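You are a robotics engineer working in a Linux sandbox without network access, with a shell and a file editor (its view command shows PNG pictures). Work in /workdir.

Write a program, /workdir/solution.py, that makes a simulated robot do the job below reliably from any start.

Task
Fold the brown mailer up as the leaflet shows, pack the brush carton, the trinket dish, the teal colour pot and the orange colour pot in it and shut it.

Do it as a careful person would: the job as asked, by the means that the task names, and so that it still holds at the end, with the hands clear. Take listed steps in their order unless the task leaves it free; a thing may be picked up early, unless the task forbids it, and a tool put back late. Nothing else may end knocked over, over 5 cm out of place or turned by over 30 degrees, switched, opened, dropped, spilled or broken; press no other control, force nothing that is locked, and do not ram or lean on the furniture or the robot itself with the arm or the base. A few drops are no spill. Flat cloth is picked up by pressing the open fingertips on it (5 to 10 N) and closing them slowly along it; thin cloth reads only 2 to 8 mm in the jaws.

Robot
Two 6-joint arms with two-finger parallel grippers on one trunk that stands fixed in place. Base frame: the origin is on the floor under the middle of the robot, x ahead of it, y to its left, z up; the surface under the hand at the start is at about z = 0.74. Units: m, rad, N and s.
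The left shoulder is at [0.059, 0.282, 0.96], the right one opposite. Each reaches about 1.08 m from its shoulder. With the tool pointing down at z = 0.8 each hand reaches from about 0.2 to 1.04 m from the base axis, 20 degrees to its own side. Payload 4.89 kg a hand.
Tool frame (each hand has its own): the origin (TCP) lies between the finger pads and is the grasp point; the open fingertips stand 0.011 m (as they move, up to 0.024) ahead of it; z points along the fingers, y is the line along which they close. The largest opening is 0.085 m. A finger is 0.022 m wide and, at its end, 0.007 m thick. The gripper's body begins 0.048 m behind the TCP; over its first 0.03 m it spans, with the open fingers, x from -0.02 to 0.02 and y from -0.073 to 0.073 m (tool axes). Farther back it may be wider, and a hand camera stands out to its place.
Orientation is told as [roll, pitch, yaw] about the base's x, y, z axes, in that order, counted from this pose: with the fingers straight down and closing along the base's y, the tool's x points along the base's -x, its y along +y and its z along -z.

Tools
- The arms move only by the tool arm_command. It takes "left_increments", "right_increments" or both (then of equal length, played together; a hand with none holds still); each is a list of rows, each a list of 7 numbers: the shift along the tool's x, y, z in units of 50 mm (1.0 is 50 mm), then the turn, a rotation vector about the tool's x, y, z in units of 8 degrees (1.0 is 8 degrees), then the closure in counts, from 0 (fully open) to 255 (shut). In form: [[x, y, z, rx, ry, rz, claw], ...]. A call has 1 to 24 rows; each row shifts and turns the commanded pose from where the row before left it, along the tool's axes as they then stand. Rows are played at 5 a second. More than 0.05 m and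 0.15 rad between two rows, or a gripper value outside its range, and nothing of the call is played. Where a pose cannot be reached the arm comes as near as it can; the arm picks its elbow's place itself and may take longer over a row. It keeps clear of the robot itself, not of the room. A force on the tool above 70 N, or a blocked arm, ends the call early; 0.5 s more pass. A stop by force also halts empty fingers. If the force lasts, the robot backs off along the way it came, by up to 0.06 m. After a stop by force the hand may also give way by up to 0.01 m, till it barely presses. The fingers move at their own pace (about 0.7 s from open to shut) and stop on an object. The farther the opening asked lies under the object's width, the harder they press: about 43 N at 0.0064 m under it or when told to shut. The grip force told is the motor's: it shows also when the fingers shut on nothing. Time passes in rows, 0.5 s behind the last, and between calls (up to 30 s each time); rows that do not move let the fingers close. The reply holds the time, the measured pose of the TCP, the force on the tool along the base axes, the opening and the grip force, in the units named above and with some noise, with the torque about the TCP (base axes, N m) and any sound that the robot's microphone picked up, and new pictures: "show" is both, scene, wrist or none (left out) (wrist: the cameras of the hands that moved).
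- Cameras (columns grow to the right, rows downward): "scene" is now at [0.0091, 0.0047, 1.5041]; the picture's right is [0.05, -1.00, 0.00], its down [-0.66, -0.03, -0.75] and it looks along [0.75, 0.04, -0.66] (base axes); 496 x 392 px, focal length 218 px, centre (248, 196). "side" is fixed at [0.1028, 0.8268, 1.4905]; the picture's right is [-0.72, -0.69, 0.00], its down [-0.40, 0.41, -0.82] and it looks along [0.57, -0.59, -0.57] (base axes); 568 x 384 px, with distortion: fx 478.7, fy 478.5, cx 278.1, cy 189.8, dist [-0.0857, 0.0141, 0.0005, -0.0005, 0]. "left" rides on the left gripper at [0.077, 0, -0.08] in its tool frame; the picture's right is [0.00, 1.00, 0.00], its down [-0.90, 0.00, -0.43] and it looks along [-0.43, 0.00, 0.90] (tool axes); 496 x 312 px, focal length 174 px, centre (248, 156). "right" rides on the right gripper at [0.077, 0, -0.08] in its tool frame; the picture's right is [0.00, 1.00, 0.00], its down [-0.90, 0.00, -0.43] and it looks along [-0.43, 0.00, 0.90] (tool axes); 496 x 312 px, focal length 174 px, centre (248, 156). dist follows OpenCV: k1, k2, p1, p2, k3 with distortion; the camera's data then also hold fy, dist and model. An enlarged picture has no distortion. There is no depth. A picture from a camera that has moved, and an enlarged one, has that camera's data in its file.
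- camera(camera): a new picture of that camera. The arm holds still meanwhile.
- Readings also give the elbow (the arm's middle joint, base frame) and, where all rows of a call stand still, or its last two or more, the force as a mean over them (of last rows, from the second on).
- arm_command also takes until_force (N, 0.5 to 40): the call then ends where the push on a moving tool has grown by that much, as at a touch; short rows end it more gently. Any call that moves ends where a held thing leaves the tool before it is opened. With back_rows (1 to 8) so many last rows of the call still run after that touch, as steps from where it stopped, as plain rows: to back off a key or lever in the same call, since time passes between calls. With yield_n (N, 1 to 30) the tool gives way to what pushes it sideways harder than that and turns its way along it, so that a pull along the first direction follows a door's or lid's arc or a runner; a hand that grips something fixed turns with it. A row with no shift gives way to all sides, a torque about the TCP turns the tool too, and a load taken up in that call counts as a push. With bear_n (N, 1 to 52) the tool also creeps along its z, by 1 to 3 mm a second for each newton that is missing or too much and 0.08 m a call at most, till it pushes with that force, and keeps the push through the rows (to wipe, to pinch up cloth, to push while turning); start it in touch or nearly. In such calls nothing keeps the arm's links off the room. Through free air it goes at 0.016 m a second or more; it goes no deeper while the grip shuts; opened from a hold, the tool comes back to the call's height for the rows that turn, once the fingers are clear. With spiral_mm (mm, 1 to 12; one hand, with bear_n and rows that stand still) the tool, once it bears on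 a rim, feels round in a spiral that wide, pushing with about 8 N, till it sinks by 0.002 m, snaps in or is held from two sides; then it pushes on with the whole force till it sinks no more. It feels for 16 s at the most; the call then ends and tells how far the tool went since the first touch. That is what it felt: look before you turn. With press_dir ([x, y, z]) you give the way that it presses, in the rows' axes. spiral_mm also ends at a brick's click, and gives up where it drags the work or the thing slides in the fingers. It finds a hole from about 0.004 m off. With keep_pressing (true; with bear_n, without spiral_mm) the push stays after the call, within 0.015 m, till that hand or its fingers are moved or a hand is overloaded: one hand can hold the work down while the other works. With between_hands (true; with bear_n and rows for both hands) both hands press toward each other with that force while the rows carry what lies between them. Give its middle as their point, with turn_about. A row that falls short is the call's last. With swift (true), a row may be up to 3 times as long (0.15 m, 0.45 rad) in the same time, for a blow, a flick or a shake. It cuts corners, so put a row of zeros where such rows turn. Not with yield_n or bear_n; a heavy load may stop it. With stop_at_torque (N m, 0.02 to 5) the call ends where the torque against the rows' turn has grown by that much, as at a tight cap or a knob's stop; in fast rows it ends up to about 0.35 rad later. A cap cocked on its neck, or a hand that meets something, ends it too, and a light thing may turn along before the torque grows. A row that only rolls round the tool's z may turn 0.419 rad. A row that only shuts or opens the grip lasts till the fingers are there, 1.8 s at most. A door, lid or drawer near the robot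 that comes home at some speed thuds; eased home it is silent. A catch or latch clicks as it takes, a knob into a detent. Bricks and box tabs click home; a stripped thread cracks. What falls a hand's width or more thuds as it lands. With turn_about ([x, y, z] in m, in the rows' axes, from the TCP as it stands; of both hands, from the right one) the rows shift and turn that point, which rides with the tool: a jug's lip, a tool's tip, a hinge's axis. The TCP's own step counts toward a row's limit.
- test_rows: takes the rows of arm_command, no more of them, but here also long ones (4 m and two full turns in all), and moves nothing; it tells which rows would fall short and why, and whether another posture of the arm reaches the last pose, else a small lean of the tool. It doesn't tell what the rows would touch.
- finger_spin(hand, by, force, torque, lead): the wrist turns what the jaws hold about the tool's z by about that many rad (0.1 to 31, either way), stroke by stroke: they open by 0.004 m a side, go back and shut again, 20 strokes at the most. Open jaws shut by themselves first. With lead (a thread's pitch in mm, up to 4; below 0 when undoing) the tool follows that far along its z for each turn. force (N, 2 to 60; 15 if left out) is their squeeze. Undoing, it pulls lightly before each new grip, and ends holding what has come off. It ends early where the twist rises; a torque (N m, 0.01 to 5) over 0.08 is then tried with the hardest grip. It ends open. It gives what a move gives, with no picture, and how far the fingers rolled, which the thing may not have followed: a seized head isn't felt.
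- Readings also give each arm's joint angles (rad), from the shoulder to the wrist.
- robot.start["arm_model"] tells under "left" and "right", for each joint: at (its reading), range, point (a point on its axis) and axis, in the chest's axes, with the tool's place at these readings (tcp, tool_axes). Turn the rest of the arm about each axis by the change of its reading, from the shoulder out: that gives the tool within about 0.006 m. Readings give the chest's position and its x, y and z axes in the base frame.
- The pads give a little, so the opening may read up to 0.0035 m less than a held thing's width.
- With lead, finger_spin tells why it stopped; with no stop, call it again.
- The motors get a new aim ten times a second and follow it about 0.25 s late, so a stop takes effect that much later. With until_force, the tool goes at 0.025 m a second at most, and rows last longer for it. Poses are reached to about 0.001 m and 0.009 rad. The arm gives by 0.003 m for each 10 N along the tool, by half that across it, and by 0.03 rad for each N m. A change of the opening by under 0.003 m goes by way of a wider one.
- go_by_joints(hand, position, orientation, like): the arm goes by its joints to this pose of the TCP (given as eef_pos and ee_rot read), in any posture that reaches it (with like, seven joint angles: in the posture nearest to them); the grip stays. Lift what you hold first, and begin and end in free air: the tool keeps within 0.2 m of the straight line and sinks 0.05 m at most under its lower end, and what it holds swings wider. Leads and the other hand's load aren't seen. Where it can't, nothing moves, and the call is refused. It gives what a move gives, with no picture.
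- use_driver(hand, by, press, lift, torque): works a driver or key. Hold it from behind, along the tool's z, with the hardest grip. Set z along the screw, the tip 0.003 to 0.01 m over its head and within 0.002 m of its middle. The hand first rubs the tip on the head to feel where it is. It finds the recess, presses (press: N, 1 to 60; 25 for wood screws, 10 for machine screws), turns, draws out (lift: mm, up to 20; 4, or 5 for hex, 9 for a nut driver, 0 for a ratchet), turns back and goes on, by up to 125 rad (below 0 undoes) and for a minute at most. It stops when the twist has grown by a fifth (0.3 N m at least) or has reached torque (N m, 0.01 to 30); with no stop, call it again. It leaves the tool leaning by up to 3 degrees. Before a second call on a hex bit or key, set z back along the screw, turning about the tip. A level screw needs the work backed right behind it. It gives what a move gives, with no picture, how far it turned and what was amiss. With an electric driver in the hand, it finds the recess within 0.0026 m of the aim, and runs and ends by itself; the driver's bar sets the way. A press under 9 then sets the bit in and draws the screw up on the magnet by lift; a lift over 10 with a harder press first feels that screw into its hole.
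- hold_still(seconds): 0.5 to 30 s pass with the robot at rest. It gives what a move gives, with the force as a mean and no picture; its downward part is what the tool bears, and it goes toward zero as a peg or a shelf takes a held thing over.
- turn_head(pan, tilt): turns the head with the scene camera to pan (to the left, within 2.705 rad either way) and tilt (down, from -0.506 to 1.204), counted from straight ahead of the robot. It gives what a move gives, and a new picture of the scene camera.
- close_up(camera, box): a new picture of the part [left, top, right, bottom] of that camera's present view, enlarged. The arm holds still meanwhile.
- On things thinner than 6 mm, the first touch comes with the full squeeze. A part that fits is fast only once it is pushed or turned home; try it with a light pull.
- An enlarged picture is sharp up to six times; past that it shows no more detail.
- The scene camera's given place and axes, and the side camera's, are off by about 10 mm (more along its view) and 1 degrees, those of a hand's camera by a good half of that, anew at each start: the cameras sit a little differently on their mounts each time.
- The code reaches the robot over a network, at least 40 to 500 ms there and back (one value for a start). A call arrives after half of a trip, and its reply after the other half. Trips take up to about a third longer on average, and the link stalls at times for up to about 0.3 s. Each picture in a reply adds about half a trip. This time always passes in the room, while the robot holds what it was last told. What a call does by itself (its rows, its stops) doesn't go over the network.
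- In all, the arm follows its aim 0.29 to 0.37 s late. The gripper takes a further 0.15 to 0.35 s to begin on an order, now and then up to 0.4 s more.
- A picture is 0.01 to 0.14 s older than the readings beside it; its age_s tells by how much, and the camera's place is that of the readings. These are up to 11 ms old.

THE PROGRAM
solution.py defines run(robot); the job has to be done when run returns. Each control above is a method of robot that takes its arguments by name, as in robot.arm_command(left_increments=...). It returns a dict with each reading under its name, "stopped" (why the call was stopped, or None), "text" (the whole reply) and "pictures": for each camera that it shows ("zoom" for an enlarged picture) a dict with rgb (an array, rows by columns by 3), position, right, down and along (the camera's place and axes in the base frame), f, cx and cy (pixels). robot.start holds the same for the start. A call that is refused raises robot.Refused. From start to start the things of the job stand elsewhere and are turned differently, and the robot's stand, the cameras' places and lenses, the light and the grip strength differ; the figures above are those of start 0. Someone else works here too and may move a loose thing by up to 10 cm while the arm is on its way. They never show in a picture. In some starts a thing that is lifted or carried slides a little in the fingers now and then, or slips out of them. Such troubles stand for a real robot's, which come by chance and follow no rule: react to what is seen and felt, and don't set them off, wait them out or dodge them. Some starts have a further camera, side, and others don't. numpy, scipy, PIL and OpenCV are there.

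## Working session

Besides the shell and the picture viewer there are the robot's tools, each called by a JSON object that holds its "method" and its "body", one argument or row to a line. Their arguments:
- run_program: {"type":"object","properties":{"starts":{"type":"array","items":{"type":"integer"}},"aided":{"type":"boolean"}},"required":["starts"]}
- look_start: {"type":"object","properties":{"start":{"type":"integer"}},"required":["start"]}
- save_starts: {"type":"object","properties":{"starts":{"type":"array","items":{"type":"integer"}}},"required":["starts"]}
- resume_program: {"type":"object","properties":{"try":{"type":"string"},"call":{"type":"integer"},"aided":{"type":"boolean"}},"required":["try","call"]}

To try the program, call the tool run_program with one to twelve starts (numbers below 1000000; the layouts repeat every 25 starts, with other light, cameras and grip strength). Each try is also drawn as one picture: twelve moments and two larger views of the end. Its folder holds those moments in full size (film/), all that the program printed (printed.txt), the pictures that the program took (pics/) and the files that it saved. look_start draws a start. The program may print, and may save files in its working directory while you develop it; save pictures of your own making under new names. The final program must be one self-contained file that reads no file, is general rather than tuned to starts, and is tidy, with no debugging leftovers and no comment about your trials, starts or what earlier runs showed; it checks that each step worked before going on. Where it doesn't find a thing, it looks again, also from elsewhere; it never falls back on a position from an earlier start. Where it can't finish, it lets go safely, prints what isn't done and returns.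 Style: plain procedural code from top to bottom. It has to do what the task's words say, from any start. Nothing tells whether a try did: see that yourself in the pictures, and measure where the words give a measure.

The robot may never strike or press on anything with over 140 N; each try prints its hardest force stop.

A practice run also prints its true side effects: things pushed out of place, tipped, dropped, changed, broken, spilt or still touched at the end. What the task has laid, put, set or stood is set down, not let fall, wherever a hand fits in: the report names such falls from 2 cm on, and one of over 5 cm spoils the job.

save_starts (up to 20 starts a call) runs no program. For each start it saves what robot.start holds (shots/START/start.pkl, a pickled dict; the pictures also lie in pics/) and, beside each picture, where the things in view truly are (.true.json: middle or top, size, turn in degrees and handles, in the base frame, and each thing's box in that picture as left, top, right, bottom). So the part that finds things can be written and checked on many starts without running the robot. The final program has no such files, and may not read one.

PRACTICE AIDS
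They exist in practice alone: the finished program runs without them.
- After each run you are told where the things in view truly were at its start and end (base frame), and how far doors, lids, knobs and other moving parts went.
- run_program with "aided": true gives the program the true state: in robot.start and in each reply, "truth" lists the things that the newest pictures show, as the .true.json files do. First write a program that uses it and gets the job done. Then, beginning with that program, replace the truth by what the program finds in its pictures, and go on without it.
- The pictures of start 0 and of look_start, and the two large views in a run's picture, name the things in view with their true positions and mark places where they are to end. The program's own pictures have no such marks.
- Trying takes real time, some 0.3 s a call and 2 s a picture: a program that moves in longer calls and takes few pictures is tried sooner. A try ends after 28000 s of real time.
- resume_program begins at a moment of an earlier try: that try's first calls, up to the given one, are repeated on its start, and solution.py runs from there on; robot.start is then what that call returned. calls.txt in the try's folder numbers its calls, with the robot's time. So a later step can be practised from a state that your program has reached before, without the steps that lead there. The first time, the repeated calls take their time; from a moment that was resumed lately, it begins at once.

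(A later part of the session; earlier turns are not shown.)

```bash
cd /workdir && cat dev/p3.py dev/p5.py
```

```text
# ---------------------------------------------------------------- keeping track

def table_views():
    return [look_closely((540, y - 200, TABLE_Z), (1120, y + 200, TABLE_Z)) for y in (330, 0, -330)]


def mailer_views():
    corners = np.concatenate(panel_outlines(state["box"], state["folds"]))
    return [look_closely(corners.min(axis=0) - (25, 25, 0), corners.max(axis=0) + 25)] + [look(hand) for hand in HANDS]


def observe(expected=None):
    """Brings the model of the mailer up to date, measuring the panels whose expected angles are given. Gives how far it has moved."""
    loose, last = list(expected or {}), state["box"]
    folds = {**state["folds"], **(expected or {})}
    fits = []
    for search in (False, True):
        state["box"], state["folds"] = last, dict(folds)
        if search:
            spot_mailer(table_views(), last[2] + np.arange(-60, 61, 4))
        views = mailer_views()
        if loose:
            fit_mailer(views, loose, (12, 6))
            swing_panels(views, loose)
        fits.append((fit_mailer(views, loose), state["box"], state["folds"]))
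        if fits[0][0] > 0.6:
            break
    share, *found = max(fits, key=lambda fit: fit[0])
    state["box"], state["folds"] = found if share > 0.4 else (last, folds)
    expect(share > 0.4, "the mailer cannot be made out")
    return np.linalg.norm((*(state["box"] - last)[:2], 2 * wrap(state["box"][2] - last[2])))


def search_table():
    """Pictures of the table: from the head and then, for as long as more are asked for, from the hands."""
    step_aside()
    yield table_views()
    for hand, y in (("left", 0), ("left", 330), ("right", -330), ("right", 0)):
        move(hand, viewpoint(np.array([830, y, TABLE_Z]), 420, 180, 25, 180))
        wait()
        view = look(hand)
        move(hand, aside(hand))
        yield [view]


def calibrate():
    """Finds the blank and, from its outline as seen from many sides, how the three cameras sit on their mounts."""
    step_aside()
    state["mounts"] = {camera: np.zeros(6) for camera in state["mounts"]}
    views = table_views()
    state["edge"] = table_edge(views)
    expect(spot_mailer(views, range(-180, 180, 5)) > 0.75
           or any(spot_mailer(others, range(-180, 180, 5)) > 0.75 for others in search_table()), "no flat mailer is in sight")
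    fit_mailer(views, reaches=(20, 12, 6))
    for hand in HANDS:
        side = SIDE[hand]
        for distance, camera, lean, toward in ((380, 180, 15, 180), (240, 180 + side * 55, 35, side * 110),
                                               (330, side * 90, 20, side * 130), (300, side * 35, 35, side * 160)):
            move(hand, viewpoint(box_point(0, 60), distance, camera, lean, toward))
            wait()
            views.append(look(hand))
        move(hand, aside(hand))
    share = fit_mailer(views, reaches=(30, 20, 12, 6, 3, 2), calibrate=("scene",) + HANDS)
    expect(share > 0.5 and observe() < 5, "the pictures of the blank do not agree")
    state["edge"] = table_edge(views[:3])


def survey(names):
    missing = set(names)
    for views in search_table():
        places = {name: spot_item(name, views, (state["edge"], -560), (1090, 560)) for name in missing}
        state["items"].update({name: place for name, place in places.items() if place is not None})
        missing = {name for name, place in places.items() if place is None}
        if not missing:
            return
    raise Trouble("not in sight: " + ", ".join(missing))


# ---------------------------------------------------------------- picking and placing

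def standing(height):
    """Where the mailer rises above a height."""
    points = mark_places(state["box"], state["folds"])[0]
    return points[points[:, 2] > TABLE_Z + height, :2]


def obstacles(name):
    others = [footprint(other, place) for other, place in state["items"].items() if other != name]
    return cKDTree(np.concatenate([state["clutter"], standing(15), *others]))


def finger_room(name, place, camera, others):
    """How far the open fingers stay from other things when they stand on either side of an item."""
    across = ITEMS[name]["size"][1] / 2 + 14
    corners = [place[:2] + along * unit(camera) + side * across * unit(camera + 90) for along in (-11, 0, 11) for side in (-1, 1)]
    return others.query(corners)[0].min() - 4


def body_room(pose, flaps):
    """How far the gripper's body and its camera stay from the standing flaps."""
    parts = pose[0] + np.array([(0, -35, -60), (0, 35, -60), (0, 0, -130), (70, 0, -90)]) @ pose[1].T
    return np.linalg.norm(flaps[:, None] - parts[:, :2], axis=-1).min(initial=100) - 35


def lane(hand, pose):
    """A pose shifted outward, if need be, to where the hand passes the box and its wings."""
    return pose[0] + Y * SIDE[hand] * max(0, 255 - SIDE[hand] * (pose[0][1] - state["home"][1])), pose[1], pose[2]


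def grip_pose(name, point, axes, up=Z):
    """The pose that holds an item which has the middle of its underside at a point."""
    return tip_pose(point + up * PACKING[name]["grip"], axes, ITEMS[name]["size"][1])


def choose_grip(name, place, for_packing):
    """The best pose to pick an item up in, or None. For packing the hand must lean as it will need to in the box."""
    hand, pitch = PACKING[name]["hand"], PACKING[name]["pitch"]
    point, others, flaps = np.append(place[:2], TABLE_Z), obstacles(name), standing(62)
    length, width, _ = ITEMS[name]["size"]
    options = []
    for camera in np.arange(60, 301, 15) if length == width else (place[2] + np.array([0, 180])) % 360:
        axes = hand_axes(camera, pitch, camera) if for_packing else within_reach(hand, point + Z * 125, camera)
        pose = grip_pose(name, point, axes)
        room = min(finger_room(name, place, camera, others) + (0 if for_packing else 15), body_room(pose, flaps))
        if 35 < camera < 325 and room > 3 and spare_reach(hand, raised(pose, 110)) > 6:
            options.append((min(room, 15 if for_packing else 30) - 60 * abs(axes[2, 1]) - abs(camera - 180) / 30, pose))
    return max(options, key=lambda option: option[0], default=(0, None))[1]


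def look_down(name, over):
    """An item's place as seen from just above it, or from higher up where glare hides it."""
    hand, last = PACKING[name]["hand"], state["items"][name]
    for height in (0, 60):
        move(hand, raised(over, height))
        place = spot_item(name, [look(hand)], last[:2] - 110, last[:2] + 110)
        if place is not None:
            return place
    raise Trouble(f"the {name} is not where it was")


def pick(name, for_packing):
    """Picks an item up; close beside something low, it takes a higher grip. Gives the pose in which it was gripped."""
    hand, width = PACKING[name]["hand"], ITEMS[name]["size"][1]
    for glance in range(6):
        last = state["items"][name]
        grip = choose_grip(name, last, for_packing)
        expect(grip is not None, f"the {name} cannot be gripped where it is")
        high = opened(raised(grip, 110), width + 20)
        if glance == 0:
            move(hand, lane(hand, high), high)
        place = state["items"][name] = look_down(name, raised(high, -60))
        twist = wrap(place[2] - last[2], 180)
        if np.linalg.norm(place[:2] - last[:2]) > 5 or abs(twist) > 6:
            continue

        tight = finger_room(name, place, bearing(grip[1][:, 0]), obstacles(name)) < 0
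        grip = grip_pose(name, np.append(place[:2], TABLE_Z + 4 * tight), turn(Z, twist) @ grip[1])
        grip = opened(grip, width + (9 if tight else 20))
        move(hand, raised(grip, 22), grip, step=12)
        if force(hand)[2] < 6:
            set_jaws(hand, width - 8)
            if abs(jaws(hand) - width) < 4.5:
                state["carried"] = name, aim(hand)
                return aim(hand)
            set_jaws(hand, grip[2])
        move(hand, raised(grip, 50))
    raise Trouble(f"the fingers keep missing the {name}")


def carry(hand, *poses):
    """Takes what the hand holds low over the table, round the box, to the first pose and on through the others."""
    poses = [opened(pose, aim(hand)[2]) for pose in poses]
    lifted = raised(aim(hand), 35)
    move(hand, lifted, lane(hand, lifted), *poses, step=25)


def put_down(name, pose):
    hand, width = PACKING[name]["hand"], ITEMS[name]["size"][1]
    move(hand, opened(raised(pose, 12), width - 8), step=20)
    move(hand, opened(pose, width - 8), step=4)
    expect(jaws(hand) > width - 6, f"the {name} has slipped out")
    state["carried"] = None
    set_jaws(hand, jaws(hand) + 9)
    move(hand, raised(aim(hand), 25), step=15)


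# ---------------------------------------------------------------- making room

def take_stock():
    """Finds the things on the table and the box's home: at the near edge, its lid away from the robot, clear of the clutter."""
    survey(ITEMS)
    observe()
    state["clutter"] = clutter(table_views())
    x = state["edge"] + 62
    beside = state["clutter"][state["clutter"][:, 0] < x + 290, 1]
    y = max(range(-40, 41, 10), key=lambda y: abs(beside - y).min(initial=380) - abs(y) / 2)
    state["home"] = np.array([x, y, 0.0])


def course():
    """The places that the blank passes on its way home: straight to where there is room to turn, then round."""
    x, y, _ = state["home"]
    heading = wrap(state["box"][2])
    turning = [(x + np.interp(abs(angle), [0, 45, 76, 92], [50, 60, 60, 78]), np.interp(abs(angle), [20, 70], [y, 0]), angle)
               for angle in np.linspace(heading, 0, 2 + int(abs(heading) / 3))]
    middles = np.concatenate([np.linspace((*box_point(0, 50)[:2], heading), turning[0], 8), turning[1:]])
    return [np.append(middle[:2] - 50 * unit(middle[2]), middle[2]) for middle in middles]


def needed_ground():
    """Points that the blank sweeps over on its way home, or that the hands need for folding it there."""
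    x, y, _ = state["home"]
    swept = [mark_places(box, state["folds"])[0][:, :2] for box in course()]
    worked = [plane((x - 70, y - side), (x + depth, y + side + 1), 10, 0)[..., :2].reshape(-1, 2) for side, depth in ((250, 31), (200, 171))]
    return cKDTree(np.concatenate(swept + worked))


def free_places(name):
    """The places from which an item can be packed later, the roomy ones first and of those the nearest."""
    here, others, ground = state["items"][name], obstacles(name), needed_ground()
    xs = np.arange(state["edge"] + ITEMS[name]["size"][0] / 2 + 20, 980, 10)
    places = [np.array([x, SIDE[PACKING[name]["hand"]] * y, 0]) for x in xs for y in range(180, 480, 10)]
    for margin in (32, 24):
        for place in sorted(places, key=lambda place: np.linalg.norm(place[:2] - here[:2])):
            outline = footprint(name, place)
            if (ground.query(outline)[0].min() > margin and others.query(outline)[0].min() > margin
                    and finger_room(name, place, 180, others) > 8 and choose_grip(name, place + (12, 0, 0), True) is not None):
                yield place


def park(name):
    """Moves an item to a free place; a long one is laid straight."""
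    hand, (length, width, _) = PACKING[name]["hand"], ITEMS[name]["size"]
    grip = pick(name, False)
    spin = turn(Z, -lean_and_yaw(grip[1])[2] if length > width else 0)
    offset = spin @ (grip[0] - np.append(state["items"][name][:2], 0))
    downs = ((np.append(place[:2], 1) + offset, spin @ grip[1], grip[2]) for place in free_places(name))
    down = next((pose for pose in downs if spare_reach(hand, raised(pose, 115)) > 10), None)
    expect(down is not None, f"there is no free place for the {name}")
    carry(hand, lane(hand, raised(down, 35)), raised(down, 35))
    put_down(name, down)
    move(hand, raised(aim(hand), 90))


def clear_away(name):
    """Parks an item. A long one, which can be gripped only one way, is first rid of a close neighbour."""
    outline = cKDTree(footprint(name, state["items"][name]))
    close = [other for other, place in state["items"].items()
             if other != name and outline.query(footprint(other, place))[0].min() < 20 and choose_grip(other, place, False) is not None]
    park(min([name] + close, key=lambda item: ITEMS[item]["size"][0] - ITEMS[item]["size"][1]))


def make_room():
    """Parks the items that are in the way or cannot be packed from where they lie."""
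    for _ in range(8):
        survey(state["items"])
        observe()
        ground = needed_ground()
        awkward = [name for name, place in state["items"].items()
                   if ground.query(footprint(name, place))[0].min() < 16 or choose_grip(name, place, True) is None]
        if not awkward:
            return
        clear_away(awkward[0])
    raise Trouble("the table cannot be cleared")


def in_notch(hand, box, crossed, height):
    """A fingertip in the notch between a back ear and a wing. It is never aimed below the table top beyond its edge."""
    point = box[:2] + 120 * unit(box[2]) + 122 * unit(box[2] + SIDE[hand] * (-90 if crossed else 90))
    point = np.append(point, TABLE_Z + max(height, np.interp(point[0] - state["edge"], [-5, 10], [1, -3])))
    axes = within_reach(hand, point, box[2] + (0 if crossed else 180))
    return tip_pose(point + Z * tip_extent(axes, Z), axes)


def is_home(depth=10, side=20, angle=6):
    error = state["box"] - state["home"]
    return abs(error[0]) < depth and abs(error[1]) < side and abs(wrap(error[2])) < angle


def bring_home():
    """Steers the flat blank over the table with a fingertip in each of its notches; half way round, the hands change over."""
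    def steer(boxes, height, step=40, outward=0):
        move_both({hand: [in_notch(hand, box + Y * SIDE[hand] * outward, crossed, height) for box in boxes] for hand in HANDS}, step)

    hops = (80, 130), (45, 30), (30, 0)
    for _ in range(7):
        if is_home():
            return
        crossed = abs(wrap(state["box"][2])) > 86
        for height, outward in hops:
            steer([state["box"]], height, outward=outward)
        boxes = [state["box"]]
        if observe() < 5:
            boxes = [box for box in course() if abs(box[2]) > 76 or not crossed]
            steer(boxes[:1], 10, step=10)
            steer(boxes[:1], -3, step=3)
            steer(boxes, -3, step=10)
            state["box"] = boxes[-1]
        for height, outward in hops[::-1]:
            steer(boxes[-1:], height, outward=outward)
        observe()
    raise Trouble("the blank does not follow the fingers")


# ---------------------------------------------------------------- packing

# Each item is gripped this high over its underside, the wrist pitched toward the hand's camera. In the box it is tilted
# about its lower edge, so that the hand's knuckles stay clear of the nearest wall.
PACKING = {
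    "teal pot": {"hand": "right", "grip": 10, "pitch": 15, "spot": (52, 21), "camera": -90, "tilt": 18, "toward": 180},
    "orange pot": {"hand": "right", "grip": 10, "pitch": 15, "spot": (52, -21), "camera": -90, "tilt": 18, "toward": 180},
    "brush carton": {"hand": "left", "grip": 8, "pitch": 0, "spot": (21, 34), "camera": 0, "tilt": 24, "toward": -90},
    "trinket dish": {"hand": "left", "grip": 7, "pitch": 10, "spot": (18, -13), "camera": -90, "tilt": 0, "toward": 0}}


def pose_in_box(name):
    plan, half = PACKING[name], ITEMS[name]["size"][1] / 2
    hand, (u, v) = plan["hand"], plan["spot"]
    camera, toward = box_bearing(hand, plan["camera"]), box_bearing(hand, plan["toward"])
    tilt = turn(level(toward + 90), plan["tilt"])
    underside = box_point(SIDE[hand] * u, v, 3) + half * (level(toward) - tilt @ level(toward))
    return grip_pose(name, underside, tilt @ hand_axes(camera, plan["pitch"], camera), tilt @ Z)


def is_in_box(place):
    offset, heading = place[:2] - state["box"][:2], state["box"][2]
    return abs(offset @ unit(heading + 90)) < 80 and abs(offset @ unit(heading)) < 50


def is_seen_inside(name):
    """Looks into the box, and again from another side if glare hides the item."""
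    hand, middle = PACKING[name]["hand"], state["box"][:2]
    for u, v in ((70, -28), (110, -65)):
        move(hand, at(hand, u, v, 130, 180, 20, 0))
        wait()
        place = spot_item(name, [look(hand)], middle - (65, 95), middle + (65, 95))
        if place is not None and is_in_box(place):
            return True
    return False


def put_in(name):
    hand, (u, v) = PACKING[name]["hand"], PACKING[name]["spot"]
    grip = pick(name, True)
    camera = box_bearing(hand, PACKING[name]["camera"])
    carry(hand, grip_pose(name, box_point(SIDE[hand] * 235, 0, 35), hand_axes(camera, PACKING[name]["pitch"], camera)))
    observe()
    down = pose_in_box(name)
    above = box_point(SIDE[hand] * u / 2, min(v, 0) - 10, 108), down[1], grip[2]
    move(hand, (box_point(SIDE[hand] * 175, -15, 108), down[1], grip[2]), above, opened(raised(down, 50), grip[2]), step=25)
    put_down(name, down)
    move(hand, opened(above, aim(hand)[2]), step=20)
    inside = is_seen_inside(name)
    rest(hand)
    return inside


def pack(name):
    for _ in range(4):
        survey(state["items"])
        observe()
        place = state["items"][name]
        if not is_in_box(place) and choose_grip(name, place, True) is None:
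            clear_away(name)
        elif is_in_box(place) or put_in(name):
            del state["items"][name]
            return
    raise Trouble(f"the {name} is not in the box")


# ---------------------------------------------------------------- shutting

def behind_wing(hand, angle, gap=0):
    return behind_flap(hand, (82.2, 62), 1, 36, 88, angle, 50, np.interp(angle, [0, 45, 90, 175], [25, 3, -10, -35]), gap)


def fold_wing(hand):
    """Turns a wing flat against the upright lid, so that it springs back to a little past square and will pass inside the wall."""
    hold_front_wall(OTHER[hand])
    start, finish = behind_wing(hand, 0, 10), behind_wing(hand, 70, 8)
    move(hand, at(hand, 210, 40, 150, -90, 40, 10), backed(start, 40), start)
    move(hand, *[behind_wing(hand, angle) for angle in np.linspace(0, 178, 22)])
    wait(3)
    move(hand, *[behind_wing(hand, angle) for angle in np.linspace(178, 80, 7)], finish, backed(finish, 60))
    release_front_wall(OTHER[hand])
    rest(*HANDS)
    observe({f"{hand} wing": 95, "lid": state["folds"]["lid"]})
    expect(state["folds"][f"{hand} wing"] > 75, f"the {hand} wing has not turned in")


def lid_edge(lid):
    """(v, z) of the crease between the lid and its tuck flap."""
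    return swung((59.8, 55.3), 109.4, 90 + lid)


def on_tuck_flap(lid, tuck, opening=0, radius=22):
    return opened(at("right", 35, *swung(lid_edge(lid), radius, 90 + lid + tuck), 0, lid + tuck, -90), opening)


def astride_lid(lid, tuck, down_flap, down_lid, lean=None, opening=None):
    """One right fingertip outside the tuck flap and the other on the lid, each so far from the crease between them."""
    near = swung(lid_edge(lid), down_flap, 90 + lid + tuck) + unit(lid + tuck)
    far = swung(lid_edge(lid), down_lid, lid - 90) + unit(lid)
    if lean is None:
        lean, opening = bearing(far - near), np.linalg.norm(far - near)
    return at("right", 0, *swung(near, opening / 2, lean), 0, lean, -90, opening)


def fold_tuck_flap():
    move("right", at("right", 170, 20, 260, 0, 10, 0), at("right", 35, 50, 270, opening=40), on_tuck_flap(-4, 4, 40, 85), on_tuck_flap(-4, 4, 40))
    set_jaws("right", 0)
    expect(1 < jaws("right") < 6, "the fingers have missed the tuck flap")
    move("right", *[on_tuck_flap(np.interp(angle, [0, 105], [-4, -14]), angle) for angle in np.linspace(5, 105, 15)])
    wait(1)
    move("right", *[on_tuck_flap(np.interp(angle, [55, 105], [-4, -14]), angle) for angle in np.linspace(98, 57, 7)])
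    set_jaws("right", 40)
    move("right", on_tuck_flap(-4, 57, 40, 80))
    state["folds"]["tuck flap"] = 53


def lower_lid():
    """Brings the lid down with its tuck flap held in, the left hand standing behind the box so that it cannot slide off."""
    start = astride_lid(-5, 55, 24, 0, 0, 70)
    move("right", raised(start, 50), raised(start, 12))
    move("right", astride_lid(-3, 70, 28, 0, 0, 70), astride_lid(0, 92, 32, 0, 0, 70), step=10)
    release_front_wall("left")
    move("right", astride_lid(15, 92, 33, 0, -5, 65), astride_lid(30, 92, 33, 0, -15, 60), step=10)
    behind = [at("left", 150, 100, 90, -60, 50, 30), at("left", 15, 90, 26, -60, 50, 30)]
    move("left", at("left", 200, 0, 130, -30, 35, 10), *behind)
    move("left", at("left", 10, 70, 24, -60, 50, 30), step=6)
    for stage in ((40, 93, 33, 42), (50, 96, 31, 41), (60, 100, 29, 39), (66, 100, 27, 38), (71, 98, 24, 36), (76, 96, 19, 34)):
        move("right", astride_lid(*stage), step=10)
    set_jaws("right", 60)
    move("right", raised(aim("right"), 60))
    move("left", *behind[::-1])


def shut_lid():
    get_set("lid")
    expect(state["folds"]["lid"] < 25, "the lid stands half shut")
    hold_front_wall("left")
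    if state["folds"].get("tuck flap", 0) < 30:
        fold_tuck_flap()
    lower_lid()
    rest(*HANDS)
    state["folds"]["tuck flap"] = 92
    observe({"lid": 76})
    expect(state["folds"]["lid"] > 66, "the tuck flap has not gone in")


def press_lid():
    approach(lambda: {"right": [at("right", 0, -35, 125, -45)]})
    move("right", at("right", 0, -35, 95, -45), at("right", 0, -35, 58, -45), step=5)
    wait(3)
    move("right", at("right", 0, -35, 125, -45), step=10)
    rest("right")
    observe({"lid": 90})
    expect(is_near("lid", 90, 5), "the lid does not stay shut")


# ---------------------------------------------------------------- the job

def begin(robot):
    state.update(robot=robot, clicks=0, carried=None, seats={}, folds={}, items={}, box=np.array([800.0, 0, 0]), edge=0)
    state["mounts"] = {camera: np.zeros(6) for camera in ("scene",) + HANDS}
    state["head view"] = as_view(robot.start["pictures"]["scene"], "scene")
    note(robot.start)
    state["aim"] = {hand: measured(hand) for hand in HANDS}
    state["readings since stop"] = dict.fromkeys(HANDS, 1000)
    chest = np.array(robot.start["chest position"])
    state["shoulders"] = {hand: (chest + robot.start["arm_model"][hand]["point"][0]) * 1000 for hand in HANDS}


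def put_back():
    """Takes an item that is still held back to where it was picked up."""
    if state["carried"]:
        (name, grip), state["carried"] = state["carried"], None
        hand = PACKING[name]["hand"]
        if jaws(hand) > grip[2] + 3:
            high = raised(aim(hand), max(0, TABLE_Z + 110 - aim(hand)[0][2]))
            move(hand, high, lane(hand, high), lane(hand, raised(grip, 60)), raised(grip, 60), step=25)
            put_down(name, grip)


def withdraw(hand):
    """Opens a hand that holds something, backs it out along its fingers and takes it up and to its own side."""
    if jaws(hand) > aim(hand)[2] + 1:
        set_jaws(hand, min(jaws(hand) + 22, OPEN))
    if aim(hand)[0][2] < TABLE_Z + 160:
        tries(move, hand, backed(aim(hand), 60))
        position, axes, opening = raised(aim(hand), max(0, TABLE_Z + 190 - aim(hand)[0][2]))
        tries(move, hand, (position + Y * SIDE[hand] * 50, axes, opening))
    move(hand, opened(aside(hand), aim(hand)[2]))


def let_go():
    """Brings the hands clear after a mishap."""
    tries(wait)
    tries(put_back)
    for hand in sorted(HANDS, key=lambda hand: -aim(hand)[0][2]):
        any(tries(withdraw, hand) for _ in range(3))


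def tries(action, *arguments):
    """Gives whether an action has worked, and says why if not."""
    try:
        action(*arguments)
        return True
    except (Trouble, state["robot"].Refused) as trouble:
        print(f"{action.__name__}: {trouble}")
        return False


def attempt(step, *arguments):
    """Does one step of the job, again if need be. Gives whether it has worked."""
    for _ in range(4):
        if tries(step, *arguments):
            return True
        let_go()
    return False


JOB = [(calibrate,), (take_stock,), (make_room,), (bring_home,), (raise_front_wall,), (fold_back_wall,),
       (fold_ears, "right"), (fold_ears, "left"), (fold_side, "left"), (fold_side, "right"), *[(pack, name) for name in PACKING],
       (fold_wing, "left"), (fold_wing, "right"), (shut_lid,), (press_lid,), (step_aside,)]


def run(robot):
    begin(robot)
    for done, task in enumerate(JOB):
        if not attempt(*task):
            print("Not done:", "; ".join(" ".join([step.__name__, *arguments]).replace("_", " ") for step, *arguments in JOB[done:]))
            return
    print("The mailer is folded, packed and shut.")
```

```bash
cd /workdir && cat dev/p2.py; cat dev/tr.py dev/sum.py; ls runs | tail -30
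```

```text
# ---------------------------------------------------------------- pictures

def as_view(picture, camera):
    """A picture with its camera's data, its colours scaled so that the bare table top is white."""
    view = {"camera": camera, "rgb": picture["rgb"].astype(np.float32) + 1, "position": np.array(picture["position"]) * 1000,
            "axes": np.stack([picture["right"], picture["down"], picture["along"]], axis=1),
            "f": picture["f"], "centre": np.array([picture["cx"], picture["cy"]])}
    view["rgb"] /= table_colour(view)
    return view


def table_colour(view):
    pixels = project(view, plane((660, -400), (1060, 400), 8, 0))
    bare = colours_at({"rgb": view["rgb"] * (1 - cover(view, panel_outlines(state["box"], state["folds"])))[..., None]}, pixels)
    bare = bare[bare[..., 2] > 0.5 * np.percentile(view["rgb"][..., 2], 99)]
    if len(bare) < 20:
        bare = view["rgb"].reshape(-1, 3)
    return np.median(bare[bare[:, 2] >= np.percentile(bare[:, 2], 60)], axis=0)


def look(camera):
    """A new picture. A hand's camera is placed by the arm's readings, which are finer than the picture's own data."""
    view = as_view(state["robot"].camera(camera=camera)["pictures"][camera], camera)
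    if camera in HANDS:
        position, axes, _ = measured(camera)
        offset, tilt = state["seats"].setdefault(camera, (axes.T @ (view["position"] - position), axes.T @ view["axes"]))
        view.update(position=position + axes @ offset, axes=axes @ tilt)
    return view


def look_closely(low, high):
    """An enlarged picture from the head of the space between two corners."""
    corners = np.array([[x, y, z] for x in (low[0], high[0]) for y in (low[1], high[1]) for z in (low[2], high[2])])
    whole = state["head view"]
    pixels = np.clip(project(whole, corners), 0, whole["rgb"].shape[1::-1])
    box = [int(n) for n in (*pixels.min(axis=0), *pixels.max(axis=0))]
    return as_view(state["robot"].close_up(camera="scene", box=box)["pictures"]["zoom"], "scene")


def camera_pose(view):
    """Where the camera is, with the error of its mount taken out."""
    mount = state["mounts"][view["camera"]]
    return view["position"] + view["axes"] @ mount[:3], view["axes"] @ Rotation.from_rotvec(np.radians(mount[3:])).as_matrix()


def project(view, points):
    position, axes = camera_pose(view)
    local = (points - position) @ axes
    return view["centre"] + view["f"] * local[..., :2] / np.maximum(local[..., 2:], 1)


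def cast(view, points, height):
    """Where points appear, seen from a camera, on the level plane at a height."""
    position = camera_pose(view)[0]
    return (position + (points - position) * (TABLE_Z + height - position[2]) / (points[..., 2:] - position[2]))[..., :2]


def colours_at(view, pixels):
    """Black outside the picture."""
    return cv2.remap(view["rgb"], (pixels - 0.5).astype(np.float32), None, cv2.INTER_LINEAR)


def plane(low, high, pitch, height):
    xs, ys = np.arange(low[0], high[0], pitch), np.arange(low[1], high[1], pitch)
    return np.stack(np.meshgrid(xs, ys, [TABLE_Z + height], indexing="ij"), axis=-1)[:, :, 0]


def from_above(views, points):
    """The colours at a grid of points, each from the picture that has it nearest to its middle."""
    image, best = np.zeros(points.shape, np.float32), np.zeros(points.shape[:2])
    for view in views:
        pixels = project(view, points)
        margin = np.minimum(pixels, view["rgb"].shape[1::-1] - pixels).min(axis=-1) - 1
        better = margin > best
        image[better], best[better] = colours_at(view, pixels)[better], margin[better]
    return image


def tones(rgb):
    """Brightness, warmth (red over blue) and greenness (green over the other two)."""
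    red, green, blue = np.moveaxis(np.log(rgb + 0.02), -1, 0)
    return rgb.mean(axis=-1), red - blue, green - (red + blue) / 2


def is_card(rgb):
    bright, warm, green = tones(rgb)
    return (bright > 0.15) & (warm > 0.25) & (warm < 1.8) & (abs(green - np.interp(warm, [0.5, 1.8], [0.06, 0.49])) < 0.12)


def is_table(rgb):
    bright, warm, green = tones(rgb)
    return (bright > 0.35) & (abs(warm) < 0.2) & (abs(green) < 0.07)


# ---------------------------------------------------------------- the mailer's shape

def rectangle(u0, u1, v0, v1):
    return [(u0, v0), (u1, v0), (u1, v1), (u0, v1)]


def arc(centre, radius, first, last):
    return [tuple(centre + radius * unit(angle)) for angle in np.linspace(first, last, 6)]


def cut_pattern():
    """Each panel of the flat blank: the panel it hangs on, a point and the axis of that crease, its outline."""
    panels = {
        "base": (None, (0, 0), X, rectangle(-90.8, 90.8, -56, 56)),
        "front wall": ("base", (0, -56), -X, rectangle(-88.3, 88.3, -109.8, -56)),
        "back wall": ("base", (0, 56), X, rectangle(-88.3, 88.3, 56, 110.4)),
        "lid": ("back wall", (0, 110.4), X, rectangle(-82.2, 82.2, 110.4, 219.8)),
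        "tuck flap": ("lid", (0, 219.8), X, [(-78, 219.8), (78, 219.8)] + arc((60, 249), 18, 0, 90) + arc((-60, 249), 18, 90, 180))}
    ear = np.array([(88.3, 57.3), (136, 57.3), (140.8, 62), (140.8, 92.5), (116, 106.3), (88.3, 108.3)])
    wing = [(82.2, 112), (91, 114), (98.5, 118), (106.5, 125), (118.4, 140), (128.5, 158), (128.5, 198.5), (82.2, 214.5)]
    inner = [(149.4, 53.8), (201.8, 50.2), (201.8, 40), (203.5, 40), (203.5, 20), (201.8, 20)]
    for hand in HANDS:
        for name, parent, crease, outline in (
                ("front ear", "front wall", 88.3, ear * (1, -1)),
                ("back ear", "back wall", 88.3, ear),
                ("wing", "lid", 82.2, wing),
                ("outer wall", "base", 90.8, rectangle(90.8, 144.9, -56.8, 56.8)),
                ("wall top", hand + " outer wall", 144.9, rectangle(144.9, 149.4, -55, 55)),
                ("inner wall", hand + " wall top", 149.4, inner + [(u, -v) for u, v in inner[::-1]])):
            panels[f"{hand} {name}"] = parent, (SIDE[hand] * crease, 0), -SIDE[hand] * Y, np.array(outline) * (SIDE[hand], 1)
    return panels


def edge_marks(outline):
    """Points along an outline, each with the direction of its edge and the way out of the panel."""
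    marks = []
    for start, end in zip(outline, np.roll(outline, -1, axis=0)):
        length = np.linalg.norm(end - start)
        along = (end - start) / length
        out = np.array([along[1], -along[0]])
        out *= np.sign(out @ (start - outline.mean(axis=0)))
        count = int(length / 5)
        marks += [(start + along * length * (k + 1) / (count + 1), along, out) for k in range(count)]
    return np.array(marks).reshape(-1, 3, 2)


PANELS = cut_pattern()
MARKS = {name: edge_marks(np.array(panel[3], float)) for name, panel in PANELS.items()}


def panel_frames(box, folds):
    """For each panel the origin and the two axes that carry the flat pattern's (u, v) to the card's middle layer."""
    frames = {None: (np.zeros(3), np.eye(3))}
    for name, (parent, point, axis, _) in PANELS.items():
        origin, axes = frames[parent]
        hinge, fold = np.append(point, 0), turn(axis, folds.get(name, 0))
        frames[name] = origin + axes @ (hinge - fold @ hinge), axes @ fold
    place = np.stack([level(box[2] + 90), level(box[2]), Z])
    middle = np.array([box[0], box[1], TABLE_Z + 1])
    return {name: (middle + frames[name][0] @ place, frames[name][1].T[:2] @ place) for name in PANELS}


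def panel_outlines(box, folds):
    return [origin + np.array(PANELS[name][3]) @ axes for name, (origin, axes) in panel_frames(box, folds).items()]


def mark_places(box, folds):
    frames = panel_frames(box, folds)
    marks = np.concatenate([MARKS[name] @ axes + np.outer([1, 0, 0], origin) for name, (origin, axes) in frames.items()])
    return marks[:, 0], marks[:, 1], marks[:, 2]


def cover(view, outlines):
    """The pixels of a picture that some panels fill."""
    covered = np.zeros(view["rgb"].shape[:2], np.uint8)
    for outline in outlines:
        cv2.fillPoly(covered, [np.int32(np.clip(project(view, outline) - 0.5, -1e4, 1e4) * 16)], 1, shift=4)
    return covered


def match_edges(view, reach):
    """Finds, up to 'reach' mm from where the model has them, the edges of the card against the table.

    Gives the marks that were found, where they lie in the picture, the edges' normals there and how many were not hidden.
    """
    points, along, out = mark_places(state["box"], state["folds"])
    sight = points - camera_pose(view)[0]
    across = np.cross(along, sight)
    across /= np.linalg.norm(across, axis=1, keepdims=True)
    across *= np.sign((across * out).sum(axis=1, keepdims=True))
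    half_thickness = abs((across * np.cross(along, out)).sum(axis=1))
    pixels = project(view, points)
    normals = (project(view, points + along) - pixels)[:, ::-1] * (1, -1)
    normals /= np.linalg.norm(normals, axis=1, keepdims=True) + 1e-9
    scale = ((project(view, points + across) - pixels) * normals).sum(axis=1)
    normals *= np.sign(scale)[:, None]
    scale = abs(scale)

    size = np.array(view["rgb"].shape[1::-1])
    covered = cover(view, panel_outlines(state["box"], state["folds"]))
    sought = ((pixels > 6) & (pixels < size - 6)).all(axis=1) & (cast(view, points, 0)[:, 0] > state["edge"])
    for distance in (2.5, 4.5, 7):
        probes = np.clip(pixels + distance * normals, 0, size - 1).astype(int)
        sought &= covered[probes[:, 1], probes[:, 0]] == 0
    marks = np.flatnonzero(sought)
    if len(marks) == 0:
        return marks, pixels[marks], normals[marks], 0

    pixels, normals, scale, half_thickness = pixels[marks], normals[marks], scale[marks], half_thickness[marks]
    span = np.ceil(min(reach * scale.max(), 60)) + 5
    offsets = np.arange(-span, span + 0.1, 0.5)
    lines = (pixels + (half_thickness * scale)[:, None] * normals)[:, None] + offsets[:, None] * normals[:, None]
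    rgb = sum(colours_at(view, lines + aside * normals[:, None, ::-1] * (1, -1)) for aside in (-1, 0, 1)) / 3
    paleness = rgb[..., 2] - 0.35 * (rgb[..., 0] + rgb[..., 1])
    rise = ndimage.gaussian_filter1d(paleness, 2, axis=1, order=1)
    likely = np.roll(is_card(rgb), 7, axis=1) & np.roll(is_table(rgb), -7, axis=1) & (rise > 0.008)
    likely &= (rise >= np.roll(rise, 1, axis=1)) & (rise >= np.roll(rise, -1, axis=1))
    likely &= abs(offsets) <= np.minimum(reach * scale + 1, span - 4)[:, None]
    peak = np.where(likely, rise / (1 + (offsets / span) ** 2 * 4), 0).argmax(axis=1)
    found = np.flatnonzero(likely.any(axis=1))
    before, top, after = (rise[found, peak[found] + k] for k in (-1, 0, 1))
    shift = offsets[peak[found]] + 0.25 * (before - after) / (before - 2 * top + after - 1e-9)
    beside = rgb[:, len(offsets) // 2 + np.array([-7, 7])]
    in_sight = (is_card(beside) | is_table(beside)).all(axis=1) | likely.any(axis=1)
    return marks[found], pixels[found] + shift[:, None] * normals[found], normals[found], in_sight.sum()


def fit_mailer(views, loose=(), reaches=(12, 6, 3, 2), calibrate=()):
    """Fits the mailer's place, the angles of its loose panels and the named cameras' mounts to the pictures.

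    Gives the share of the expected edge that was found where the fitted model has it.
    """
    def adopt(numbers):
        state["box"] = numbers[:3]
        state["folds"].update(zip(loose, numbers[3:]))
        state["mounts"].update(zip(calibrate, numbers[3 + len(loose):].reshape(-1, 6)))

    def edge_errors():
        points = mark_places(state["box"], state["folds"])[0]
        return np.concatenate([((project(view, points[marks]) - pixels) * normals).sum(axis=1)
                               for view, (marks, pixels, normals, _) in zip(views, matches)])

    def misfit(numbers):
        adopt(numbers)
        return np.concatenate([edge_errors() * weights, (numbers - expected) / spread])

    known = [*state["box"], *(state["folds"].get(name, 0) for name in loose)]
    numbers = np.concatenate([known, *(state["mounts"][camera] for camera in calibrate)])
    expected = np.concatenate([known, np.zeros(6 * len(calibrate))])
    spread = np.array([20, 20, 8] + [10] * len(loose) + [5, 5, 7, 0.6, 0.6, 0.6] * len(calibrate))
    for reach in reaches:
        matches = [match_edges(view, reach) for view in views]
        for _ in range(3):
            weights = 1 / np.sqrt(1 + (edge_errors() / (reach / 4)) ** 2)
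            errors = misfit(numbers)
            slopes = np.stack([misfit(numbers + nudge) - errors for nudge in np.diag(spread) * 1e-3], axis=1) * 1e3
            numbers = numbers - spread * np.linalg.lstsq(slopes, errors, rcond=None)[0]
            adopt(numbers)
    return (abs(edge_errors()) < 1.5).sum() / max(60, sum(match[3] for match in matches))


def swing_panels(views, names):
    """Sets each named panel to the angle at which the model covers most card and least table, the nearest where that is unclear."""
    top = [np.array([(x, y, TABLE_Z) for x, y in rectangle(state["edge"] + 3, 1060, -450, 450)])]
    evidence = [is_card(view["rgb"]) * cover(view, top).astype(np.float32) - is_table(view["rgb"]) for view in views]
    for name in names:
        angles = np.arange(-30, 150, 6)
        scores = -3.0 * abs(angles - state["folds"][name])
        for k, angle in enumerate(angles):
            outlines = panel_outlines(state["box"], {**state["folds"], name: angle})
            scores[k] += sum((cover(view, outlines) * card).sum() for view, card in zip(views, evidence))
        state["folds"][name] = angles[scores.argmax()]


def spot_mailer(views, headings):
    """Takes the mailer's rough place from the patch of card colour on the table. Gives how well that fits (0 to 1)."""
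    points = plane((100, -850), (1550, 850), 5, 1)
    card = np.float32(is_card(from_above(views, points)) - 0.5) * (points[..., 0] > state["edge"])
    best, last = -np.inf, state["box"][:2]
    for heading in headings:
        shape = np.zeros((161, 161), np.float32)
        for outline in panel_outlines((*last, heading), state["folds"]):
            cv2.fillPoly(shape, [np.int32(((cast(views[0], outline, 1) - last)[:, ::-1] / 5 + 80) * 16)], 1, shift=4)
        _, score, _, (column, row) = cv2.minMaxLoc(cv2.matchTemplate(card, shape, cv2.TM_CCORR) / shape.sum())
        if score > best:
            best, state["box"] = score, np.append(points[row + 80, column + 80, :2], heading)
    return best + 0.5


# ---------------------------------------------------------------- the things on the table

RED, BLUE = 0, 2
ITEMS = {
    "teal pot": {"size": (37, 37, 21), "hues": (168, 205), "saturation": 0.3, "rim": (16.2, 21, RED)},
    "orange pot": {"size": (37, 37, 21), "hues": (12, 33), "saturation": 0.56, "rim": (16.2, 21, BLUE)},
    "brush carton": {"size": (95, 28, 18), "hues": (65, 168), "saturation": 0.16},
    "trinket dish": {"size": (58, 58, 20), "rim": (26.3, 18, RED)}}


def footprint(name, place):
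    """Points round an item's outline on the table. A place is (x, y, bearing of the item's length)."""
    length, width, _ = ITEMS[name]["size"]
    if length == width:
        outline = np.array([unit(angle) for angle in range(0, 360, 20)])
    else:
        outline = np.array([(along, across) for along in np.linspace(-1, 1, 9) for across in (-1, 1)])
    return place[:2] + outline * (length / 2, width / 2) @ np.array([unit(place[2]), unit(place[2] + 90)])


def silhouette(name, place, view, height):
    """The outline that an item has in a picture, cast on the level plane at a height."""
    outline = footprint(name, place)
    corners = np.concatenate([np.c_[outline, np.full(len(outline), TABLE_Z + z)] for z in (0, ITEMS[name]["size"][2])])
    return cv2.convexHull(np.float32(cast(view, corners, height)))


def patch_measures(hull):
    """The middle, the long direction and the two sides of a convex outline."""
    moments = cv2.moments(hull)
    _, sides, angle = cv2.minAreaRect(hull)
    return np.array([moments["m10"] / moments["m00"], moments["m01"] / moments["m00"], angle + 90 * (sides[1] > sides[0])]), np.sort(sides)


def colour_patches(name, views, low, high, tolerance):
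    """The places of the patches that have an item's colour and about its size, the best first."""
    item = ITEMS[name]
    height = item["size"][2] / 2
    points = plane(low, high, 1, height)
    hue, saturation, value = cv2.split(cv2.cvtColor(from_above(views, points), cv2.COLOR_RGB2HSV))
    mask = (hue > item["hues"][0]) & (hue < item["hues"][1]) & (saturation > item["saturation"]) & (value > 0.07)
    mask = cv2.morphologyEx(np.uint8(mask), cv2.MORPH_CLOSE, np.ones((5, 5), np.uint8))
    mask = cv2.morphologyEx(mask, cv2.MORPH_OPEN, np.ones((3, 3), np.uint8))
    found = []
    for contour in cv2.findContours(mask, cv2.RETR_EXTERNAL, cv2.CHAIN_APPROX_SIMPLE)[0]:
        hull = cv2.convexHull(np.float32(contour[..., ::-1] + points[0, 0, :2]))
        if cv2.contourArea(hull) > 200:
            place, sides = patch_measures(hull)
            seen_at, expected = patch_measures(silhouette(name, place, views[0], height))
            place[:2] -= seen_at[:2] - place[:2]
            found.append((abs(sides + 1 - expected).max(), place))
    return [place for misfit, place in sorted(found, key=lambda patch: patch[0]) if misfit < tolerance]


def bright_ring(rim, views, low, high, pitch, contrast):
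    """The middle of the clearest thin bright ring with a rim's radius and height, and how much of it shows (0 to 1)."""
    radius, height, channel = rim
    points = plane(np.subtract(low, radius + 5), np.add(high, radius + 5), pitch, height)
    image = cv2.GaussianBlur(np.log(from_above(views, points)[..., channel] + 0.1), None, 0.7 / pitch)
    votes = np.zeros_like(image)
    for angle in range(0, 360, 12):
        inner, ring, outer = (cv2.warpAffine(image, np.c_[np.eye(2), -unit(angle)[::-1] * (radius + step) / pitch], image.shape[::-1])
                              for step in (-3.5, 0, 3.5))
        votes += np.tanh((2 * ring - inner - outer - abs(inner - outer) / 3) / contrast) / 30
    border = int((radius + 5) / pitch)
    _, score, _, (column, row) = cv2.minMaxLoc(votes[border:-border, border:-border])
    return points[row + border, column + border, :2], score


def spot_item(name, views, low, high):
    """An item's place between two corners, or None."""
    item = ITEMS[name]
    if "rim" not in item:
        return next(iter(colour_patches(name, views, low, high, 12)), None)
    areas = [(low, high)]
    if "hues" in item:
        areas = [(place[:2] - 16, place[:2] + 16) for place in colour_patches(name, views, low, high, 28)]
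    middle, score = max((bright_ring(item["rim"], views, *area, 1, 0.12) for area in areas), key=lambda ring: ring[1], default=(0, 0))
    if score < (0.5 if "hues" in item else 0.68):
        return None
    return np.append(bright_ring(item["rim"], views, middle - 3, middle + 3, 0.25, 0.6)[0], 0)


def table_edge(views):
    """The x of the table's near edge."""
    points = plane((450, -350), (800, 350), 2, 0)
    bright = np.percentile(from_above(views, points)[..., 2], 75, axis=1)
    return points[np.argmax(bright > 0.8 * bright.max()), 0, 0]


def clutter(views):
    """Points on the table that are taken by other things than the mailer and its items."""
    points = plane((state["edge"] + 10, -600), (1140, 600), 3, 0)
    taken = np.ones(points.shape[:2], bool)
    for view in views:
        rgb = from_above([view], points)
        bright = np.log(rgb.mean(axis=-1) + 0.02)
        taken &= ~is_table(rgb) | (ndimage.maximum_filter(bright, 3) - ndimage.minimum_filter(bright, 3) > 0.17)
    known = np.zeros(taken.shape, np.uint8)
    outlines = [cast(views[0], outline, 0) for outline in panel_outlines(state["box"], state["folds"])]
    for outline in outlines + [silhouette(name, place, views[0], 0)[:, 0] for name, place in state["items"].items()]:
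        cv2.fillPoly(known, [np.int32((outline - points[0, 0, :2])[:, ::-1] / 3 + 0.5)], 1)
    taken &= ~ndimage.binary_dilation(known, iterations=4)
    return points[ndimage.binary_opening(taken, np.ones((3, 3)))][:, :2]
import sys,re
for l in open(f'/workdir/runs/{sys.argv[1]}/log.txt'):
    l=l.rstrip()
    if l.startswith('    '):
        a=dict(re.findall(r'(\w+)=(\S+)',l)); f=re.search(r'f\[(.*?)\]',l).group(1).split(); d=re.search(r'd\[(.*?)\]',l).group(1).split()
        g=lambda *k:next((a[x] for x in k if x in a),'-')
        print(l.split()[0][:3]+l.split()[0][-3:],'dz',d[2],'f',f[1],f[2],re.search(r' w\S+',l).group(0),'/'.join([g('low','row'),g('lwt','rwt'),g('liw','riw')]),g('bw'))
    else: print(l[:110])
import sys,glob,re
for d in sorted(glob.glob(f'/workdir/runs/{sys.argv[1]}_*'),key=lambda d:int(d.split('start')[1])):
    try: L=open(d+'/log.txt').read().split('\n')
    except FileNotFoundError: print(d,'no log'); continue
    print('==',d.split('/')[-1]); step=''; vals=[]; ins=''; clicks=0
    for l in L:
        if re.match(r'\d+ ',l): step=l.split(' #')[0]
        elif l.startswith('  in'): ins=l
        elif 'click' in l and 'lock_side' in l: clicks+=l.split('heard')[1].count('click')
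        elif l.startswith(('   !!','   TT','   MM','   PP','end')): print(' ',step,'|',l.strip()[:190].replace('; the commanded pose is now the measured one',''))
        elif l.startswith('  o'):
            s=float(re.search(r' s(\d\.\d+)',l).group(1)); e=re.search(r' e\[(.*?)\]',l); e=[abs(float(x)) for x in e.group(1).split()] if e else [0]
            if s<0.65 or max(e)>2: print(' ',step,'|',l.strip()[:150])
            vals+=re.findall(r' (\w+=\S+)',l)
    print('  ',' '.join(v for v in vals if not re.match('lid=-?[0-4](/|$)|..e=-',v)),f'clicks {clicks}'); print(ins) if ins else 0
043_start3
044_start0
045_start0
046_start1
046_start2
046_start3
046_start4
046_start5
046_start6
046_start7
046_start8
047_start3
048_start3
049_start3
050_start0
051_start0
052_start10
052_start11
052_start2
052_start3
052_start4
052_start6
052_start8
052_start9
053_start8
054_start8
055_start8
056_start8
057_start8
058_start8
```

```bash
cd /workdir && python3 dev/tr.py 058_start8; cat runs/058_start8/printed.txt | tail; tail -5 solution.py; cat dev/ed.py
```

```text
8 fold_side('left',) #229 t0
  o25 #236 make_room s0.94 [658.2  -0.3  -0.1] e[ 1.2 -0.3 -0.1]
  o26 #240 get_set s0.93 [657.5   0.   -0.2] e[0.1 0.  0.1] low=0/0
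  o27 #244 approach s0.96 [658.    0.1  -0.1] e[ 1.   0.1 -0.1]
  o28 #254 crease_side s0.82 [658.9  -0.6   0. ] e[ 0.9 -0.5  0. ] liw=18
lif177 dz 0.5 f 0.2 0.8  w0.0/h97.6 -/-/22 83
lif177 dz 1.2 f -0.1 0.  w0.0/h38.3 -/0/22 83
lif178 dz 0.2 f -0.3 -0.2  w0.0/h7.1 0/0/22 83
lif178 dz -0.1 f -0.1 0.2  w0.0/h6.7 0/0/22 83
lif181 dz 0.4 f 0.1 -0.4  w0.0/h14.6 1/2/24 83
lif181 dz -0.1 f 0.7 -0.1  w0.0/h27.3 5/3/28 83
lif181 dz 0.9 f 0.8 0.  w0.0/h40.4 10/6/33 83
lif181 dz -0.1 f 0.8 -0.8  w0.0/h50.3 14/7/37 83
lif181 dz 0.3 f 0.9 0.1  w0.0/h60.5 19/9/41 83
lif181 dz 0. f 0.4 0.8  w0.0/h69.3 25/10/43 83
lif181 dz -0.2 f 0.7 0.7  w0.0/h76.8 33/10/43 83
lif181 dz -0.2 f 0.4 0.5  w0.0/h83.1 40/10/44 83
lif181 dz -0. f 0.4 -0.1  w0.0/h87.9 48/10/44 83
lif181 dz 0.9 f 0.7 -0.1  w0.0/h91.6 56/10/44 83
lif181 dz 0.4 f 0.1 0.5  w0.0/h92.1 64/10/45 83
lif181 dz 0.7 f 0. 0.3  w0.0/h88.6 54/6/34 83
lif181 dz -0.5 f 0. 0.5  w0.0/h76.5 43/4/29 83
lif181 dz 0.6 f 1. -0.3  w0.0/h60.8 31/2/24 83
sta186 dz -0.3 f 0.5 0.4  w0.0/h68.5 29/1/23 83
sta186 dz -0.1 f 0.7 0.8  w0.0/h17.6 29/1/23 83
sta187 dz 0.3 f 0.1 0.5  w0.0/h18.0 35/2/24 83
sta187 dz 0.4 f 0.8 0.  w0.0/h24.6 42/2/23 83
sta187 dz 0.4 f -0.1 -0.6  w0.0/h30.3 50/2/23 83
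sta187 dz -0. f 0.4 0.6  w0.0/h34.5 58/1/23 83
sta187 dz 0.3 f 0.4 -0.7  w0.0/h38.2 68/1/23 83
sta187 dz 1. f 0.9 -1.4  w0.0/h41.0 79/1/23 83
sta187 dz 1.1 f 0.5 0.7  w0.0/h41.8 89/1/23 83
sta188 dz -0.2 f -0.3 -0.5  w0.0/h52.5 89/1/23 83
sta188 dz -0.3 f -0.3 0.  w0.0/h61.4 90/1/23 83
sta188 dz 0.5 f 2.3 0.4  w0.0/h63.2 91/6/31 83
pre196 dz 0.7 f 0.7 0.9  w0.0/h62.7 92/9/37 83
pre197 dz 8.2 f -0.2 22.2  w0.0/h56.3 91/72/24 83
pre198 dz 11.8 f -0.4 26.2  w0.0/h55.8 89/86/24 83
pre203 dz -0.5 f 0.6 0.4  w0.0/h89.6 52/51/24 84
  o29 #349 fold_side s0.93 [661.3   0.9  -0.2] e[ 0.6 -0.1  0. ] low=90/90 bw=86 lid=-0 (lwt 73) (liw 105)
9 fold_side('right',) #349 t558
  o30 #356 make_room s0.98 [661.7   1.1  -0.2] e[ 0.7  0.1 -0.2]
  o31 #360 get_set s0.95 [661.1   1.   -0.2] e[ 0.4 -0.   0.1] row=0/0 (lwt 73) (liw 105)
  o32 #364 approach s0.86 [660.9   1.2  -0.1] e[-0.1  0.1 -0.1] (lwt 73) (liw 105) (fw 86)
  o33 #374 crease_side s0.75 [662.1   1.3  -0.2] e[ 1.1  0.3 -0.2] riw=13 (liw 105) (fw 86) (lwt 73)
lif177 dz 1.4 f -0.5 -0.1  w0.0/h98.5 -/-/- 86
lif177 dz 2. f 0.2 -0.1  w0.0/h39.1 -/-1/16 86
lif178 dz 2.8 f 0. -0.1  w0.0/h9.6 -/-1/16 86
lif178 dz 1.8 f 0.1 -0.8  w0.0/h8.6 1/2/20 86
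lif181 dz 2.4 f -0.8 -0.1  w0.0/h16.7 4/4/23 86
lif181 dz 3. f -1. -0.3  w0.0/h30.4 9/5/26 86
lif181 dz 2.4 f -0.4 0.1  w0.0/h42.0 13/8/30 86
lif181 dz 2.1 f -1.3 0.4  w0.0/h52.6 19/9/32 86
lif181 dz 3.1 f -0.8 0.5  w0.0/h63.3 26/9/33 86
lif181 dz 1.4 f -0.9 -0.6  w0.0/h70.8 33/9/33 86
lif181 dz 1.9 f -0.2 -0.6  w0.0/h78.9 42/9/31 86
lif181 dz 2.2 f -0.3 0.3  w0.0/h85.6 -/9/31 86
lif181 dz 3.1 f -1.1 -0.8  w0.0/h91.1 -/8/30 86
lif181 dz 2.8 f -0.7 -0.2  w0.0/h93.6 -/8/30 86
lif181 dz 3. f -0.7 0.3  w0.0/h94.8 -/7/29 86
lif181 dz 3.2 f -0.9 0.5  w0.0/h91.2 -/5/24 86
lif181 dz 2.1 f 0.3 0.  w0.0/h79.2 49/3/21 86
lif181 dz 0.1 f -0.1 0.4  w0.0/h60.3 36/1/18 86
sta186 dz 0.8 f 0.7 0.2  w0.0/h69.5 -/1/18 86
sta186 dz 2.4 f -0.7 0.8  w0.0/h20.1 36/1/18 86
sta187 dz 1.5 f 0. -0.8  w0.0/h19.2 40/2/18 86
sta187 dz 2. f -0.9 -0.9  w0.0/h26.2 46/2/18 86
sta187 dz 1.7 f -0.8 -0.1  w0.0/h31.6 53/2/18 86
sta187 dz 1.6 f -0.7 -1.5  w0.0/h36.1 63/1/18 86
sta187 dz 1.8 f -0.8 -1.5  w0.0/h39.7 73/1/18 -
sta187 dz 2. f -0.6 -0.1  w0.0/h42.0 81/1/18 -
sta187 dz 1.5 f -1.8 0.8  w0.0/h42.2 91/1/18 -
sta188 dz 1.3 f -1.5 0.  w0.0/h54.0 90/2/18 86
sta188 dz 1.2 f -2.1 0.7  w0.0/h62.9 91/6/23 86
sta188 dz 1.6 f -2. 0.1  w0.0/h64.3 91/11/31 86
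pre196 dz 2.4 f -1.2 1.  w0.0/h64.4 91/13/36 86
pre197 dz 10.1 f 1. 16.1  w0.0/h58.2 91/68/20 85
pre198 dz 11.4 f 0.1 20.3  w0.0/h55.4 90/95/19 -
pre203 dz 0.9 f 0. -0.2  w0.0/h91.0 -/55/19 85
   !! #459 lock_side:1228  heard: click, click
  o34 #466 fold_side s0.92 [661.5   0.6   0. ] e[ 0.5 -0.1  0. ] row=89/90 bw=87 lid=-1 (lwt 73) (liw 104)
10 pack('teal pot',) #466 t717
end 717.2
    except Trouble as t: print("TROUBLE",t)
    log("end",DBG["t"])
STOP=10
RESUME=('052_start8',8)
DU={'left':3,'right':-3}; SPLIT=('lift_side','stand_side'); WATCH=SPLIT+('press_ridge',)
def sub(f,*pairs):
    s=open('/workdir/dev/'+f).read()
    for a,b in pairs:
        assert s.count(a)==1,(f,a,s.count(a)); s=s.replace(a,b)
    open('/workdir/dev/'+f,'w').write(s)
def between(f,a,b,new):
    s=open('/workdir/dev/'+f).read(); i=s.index(a); j=s.index(b,i) if b else len(s)
    open('/workdir/dev/'+f,'w').write(s[:i]+new+s[j:])
```

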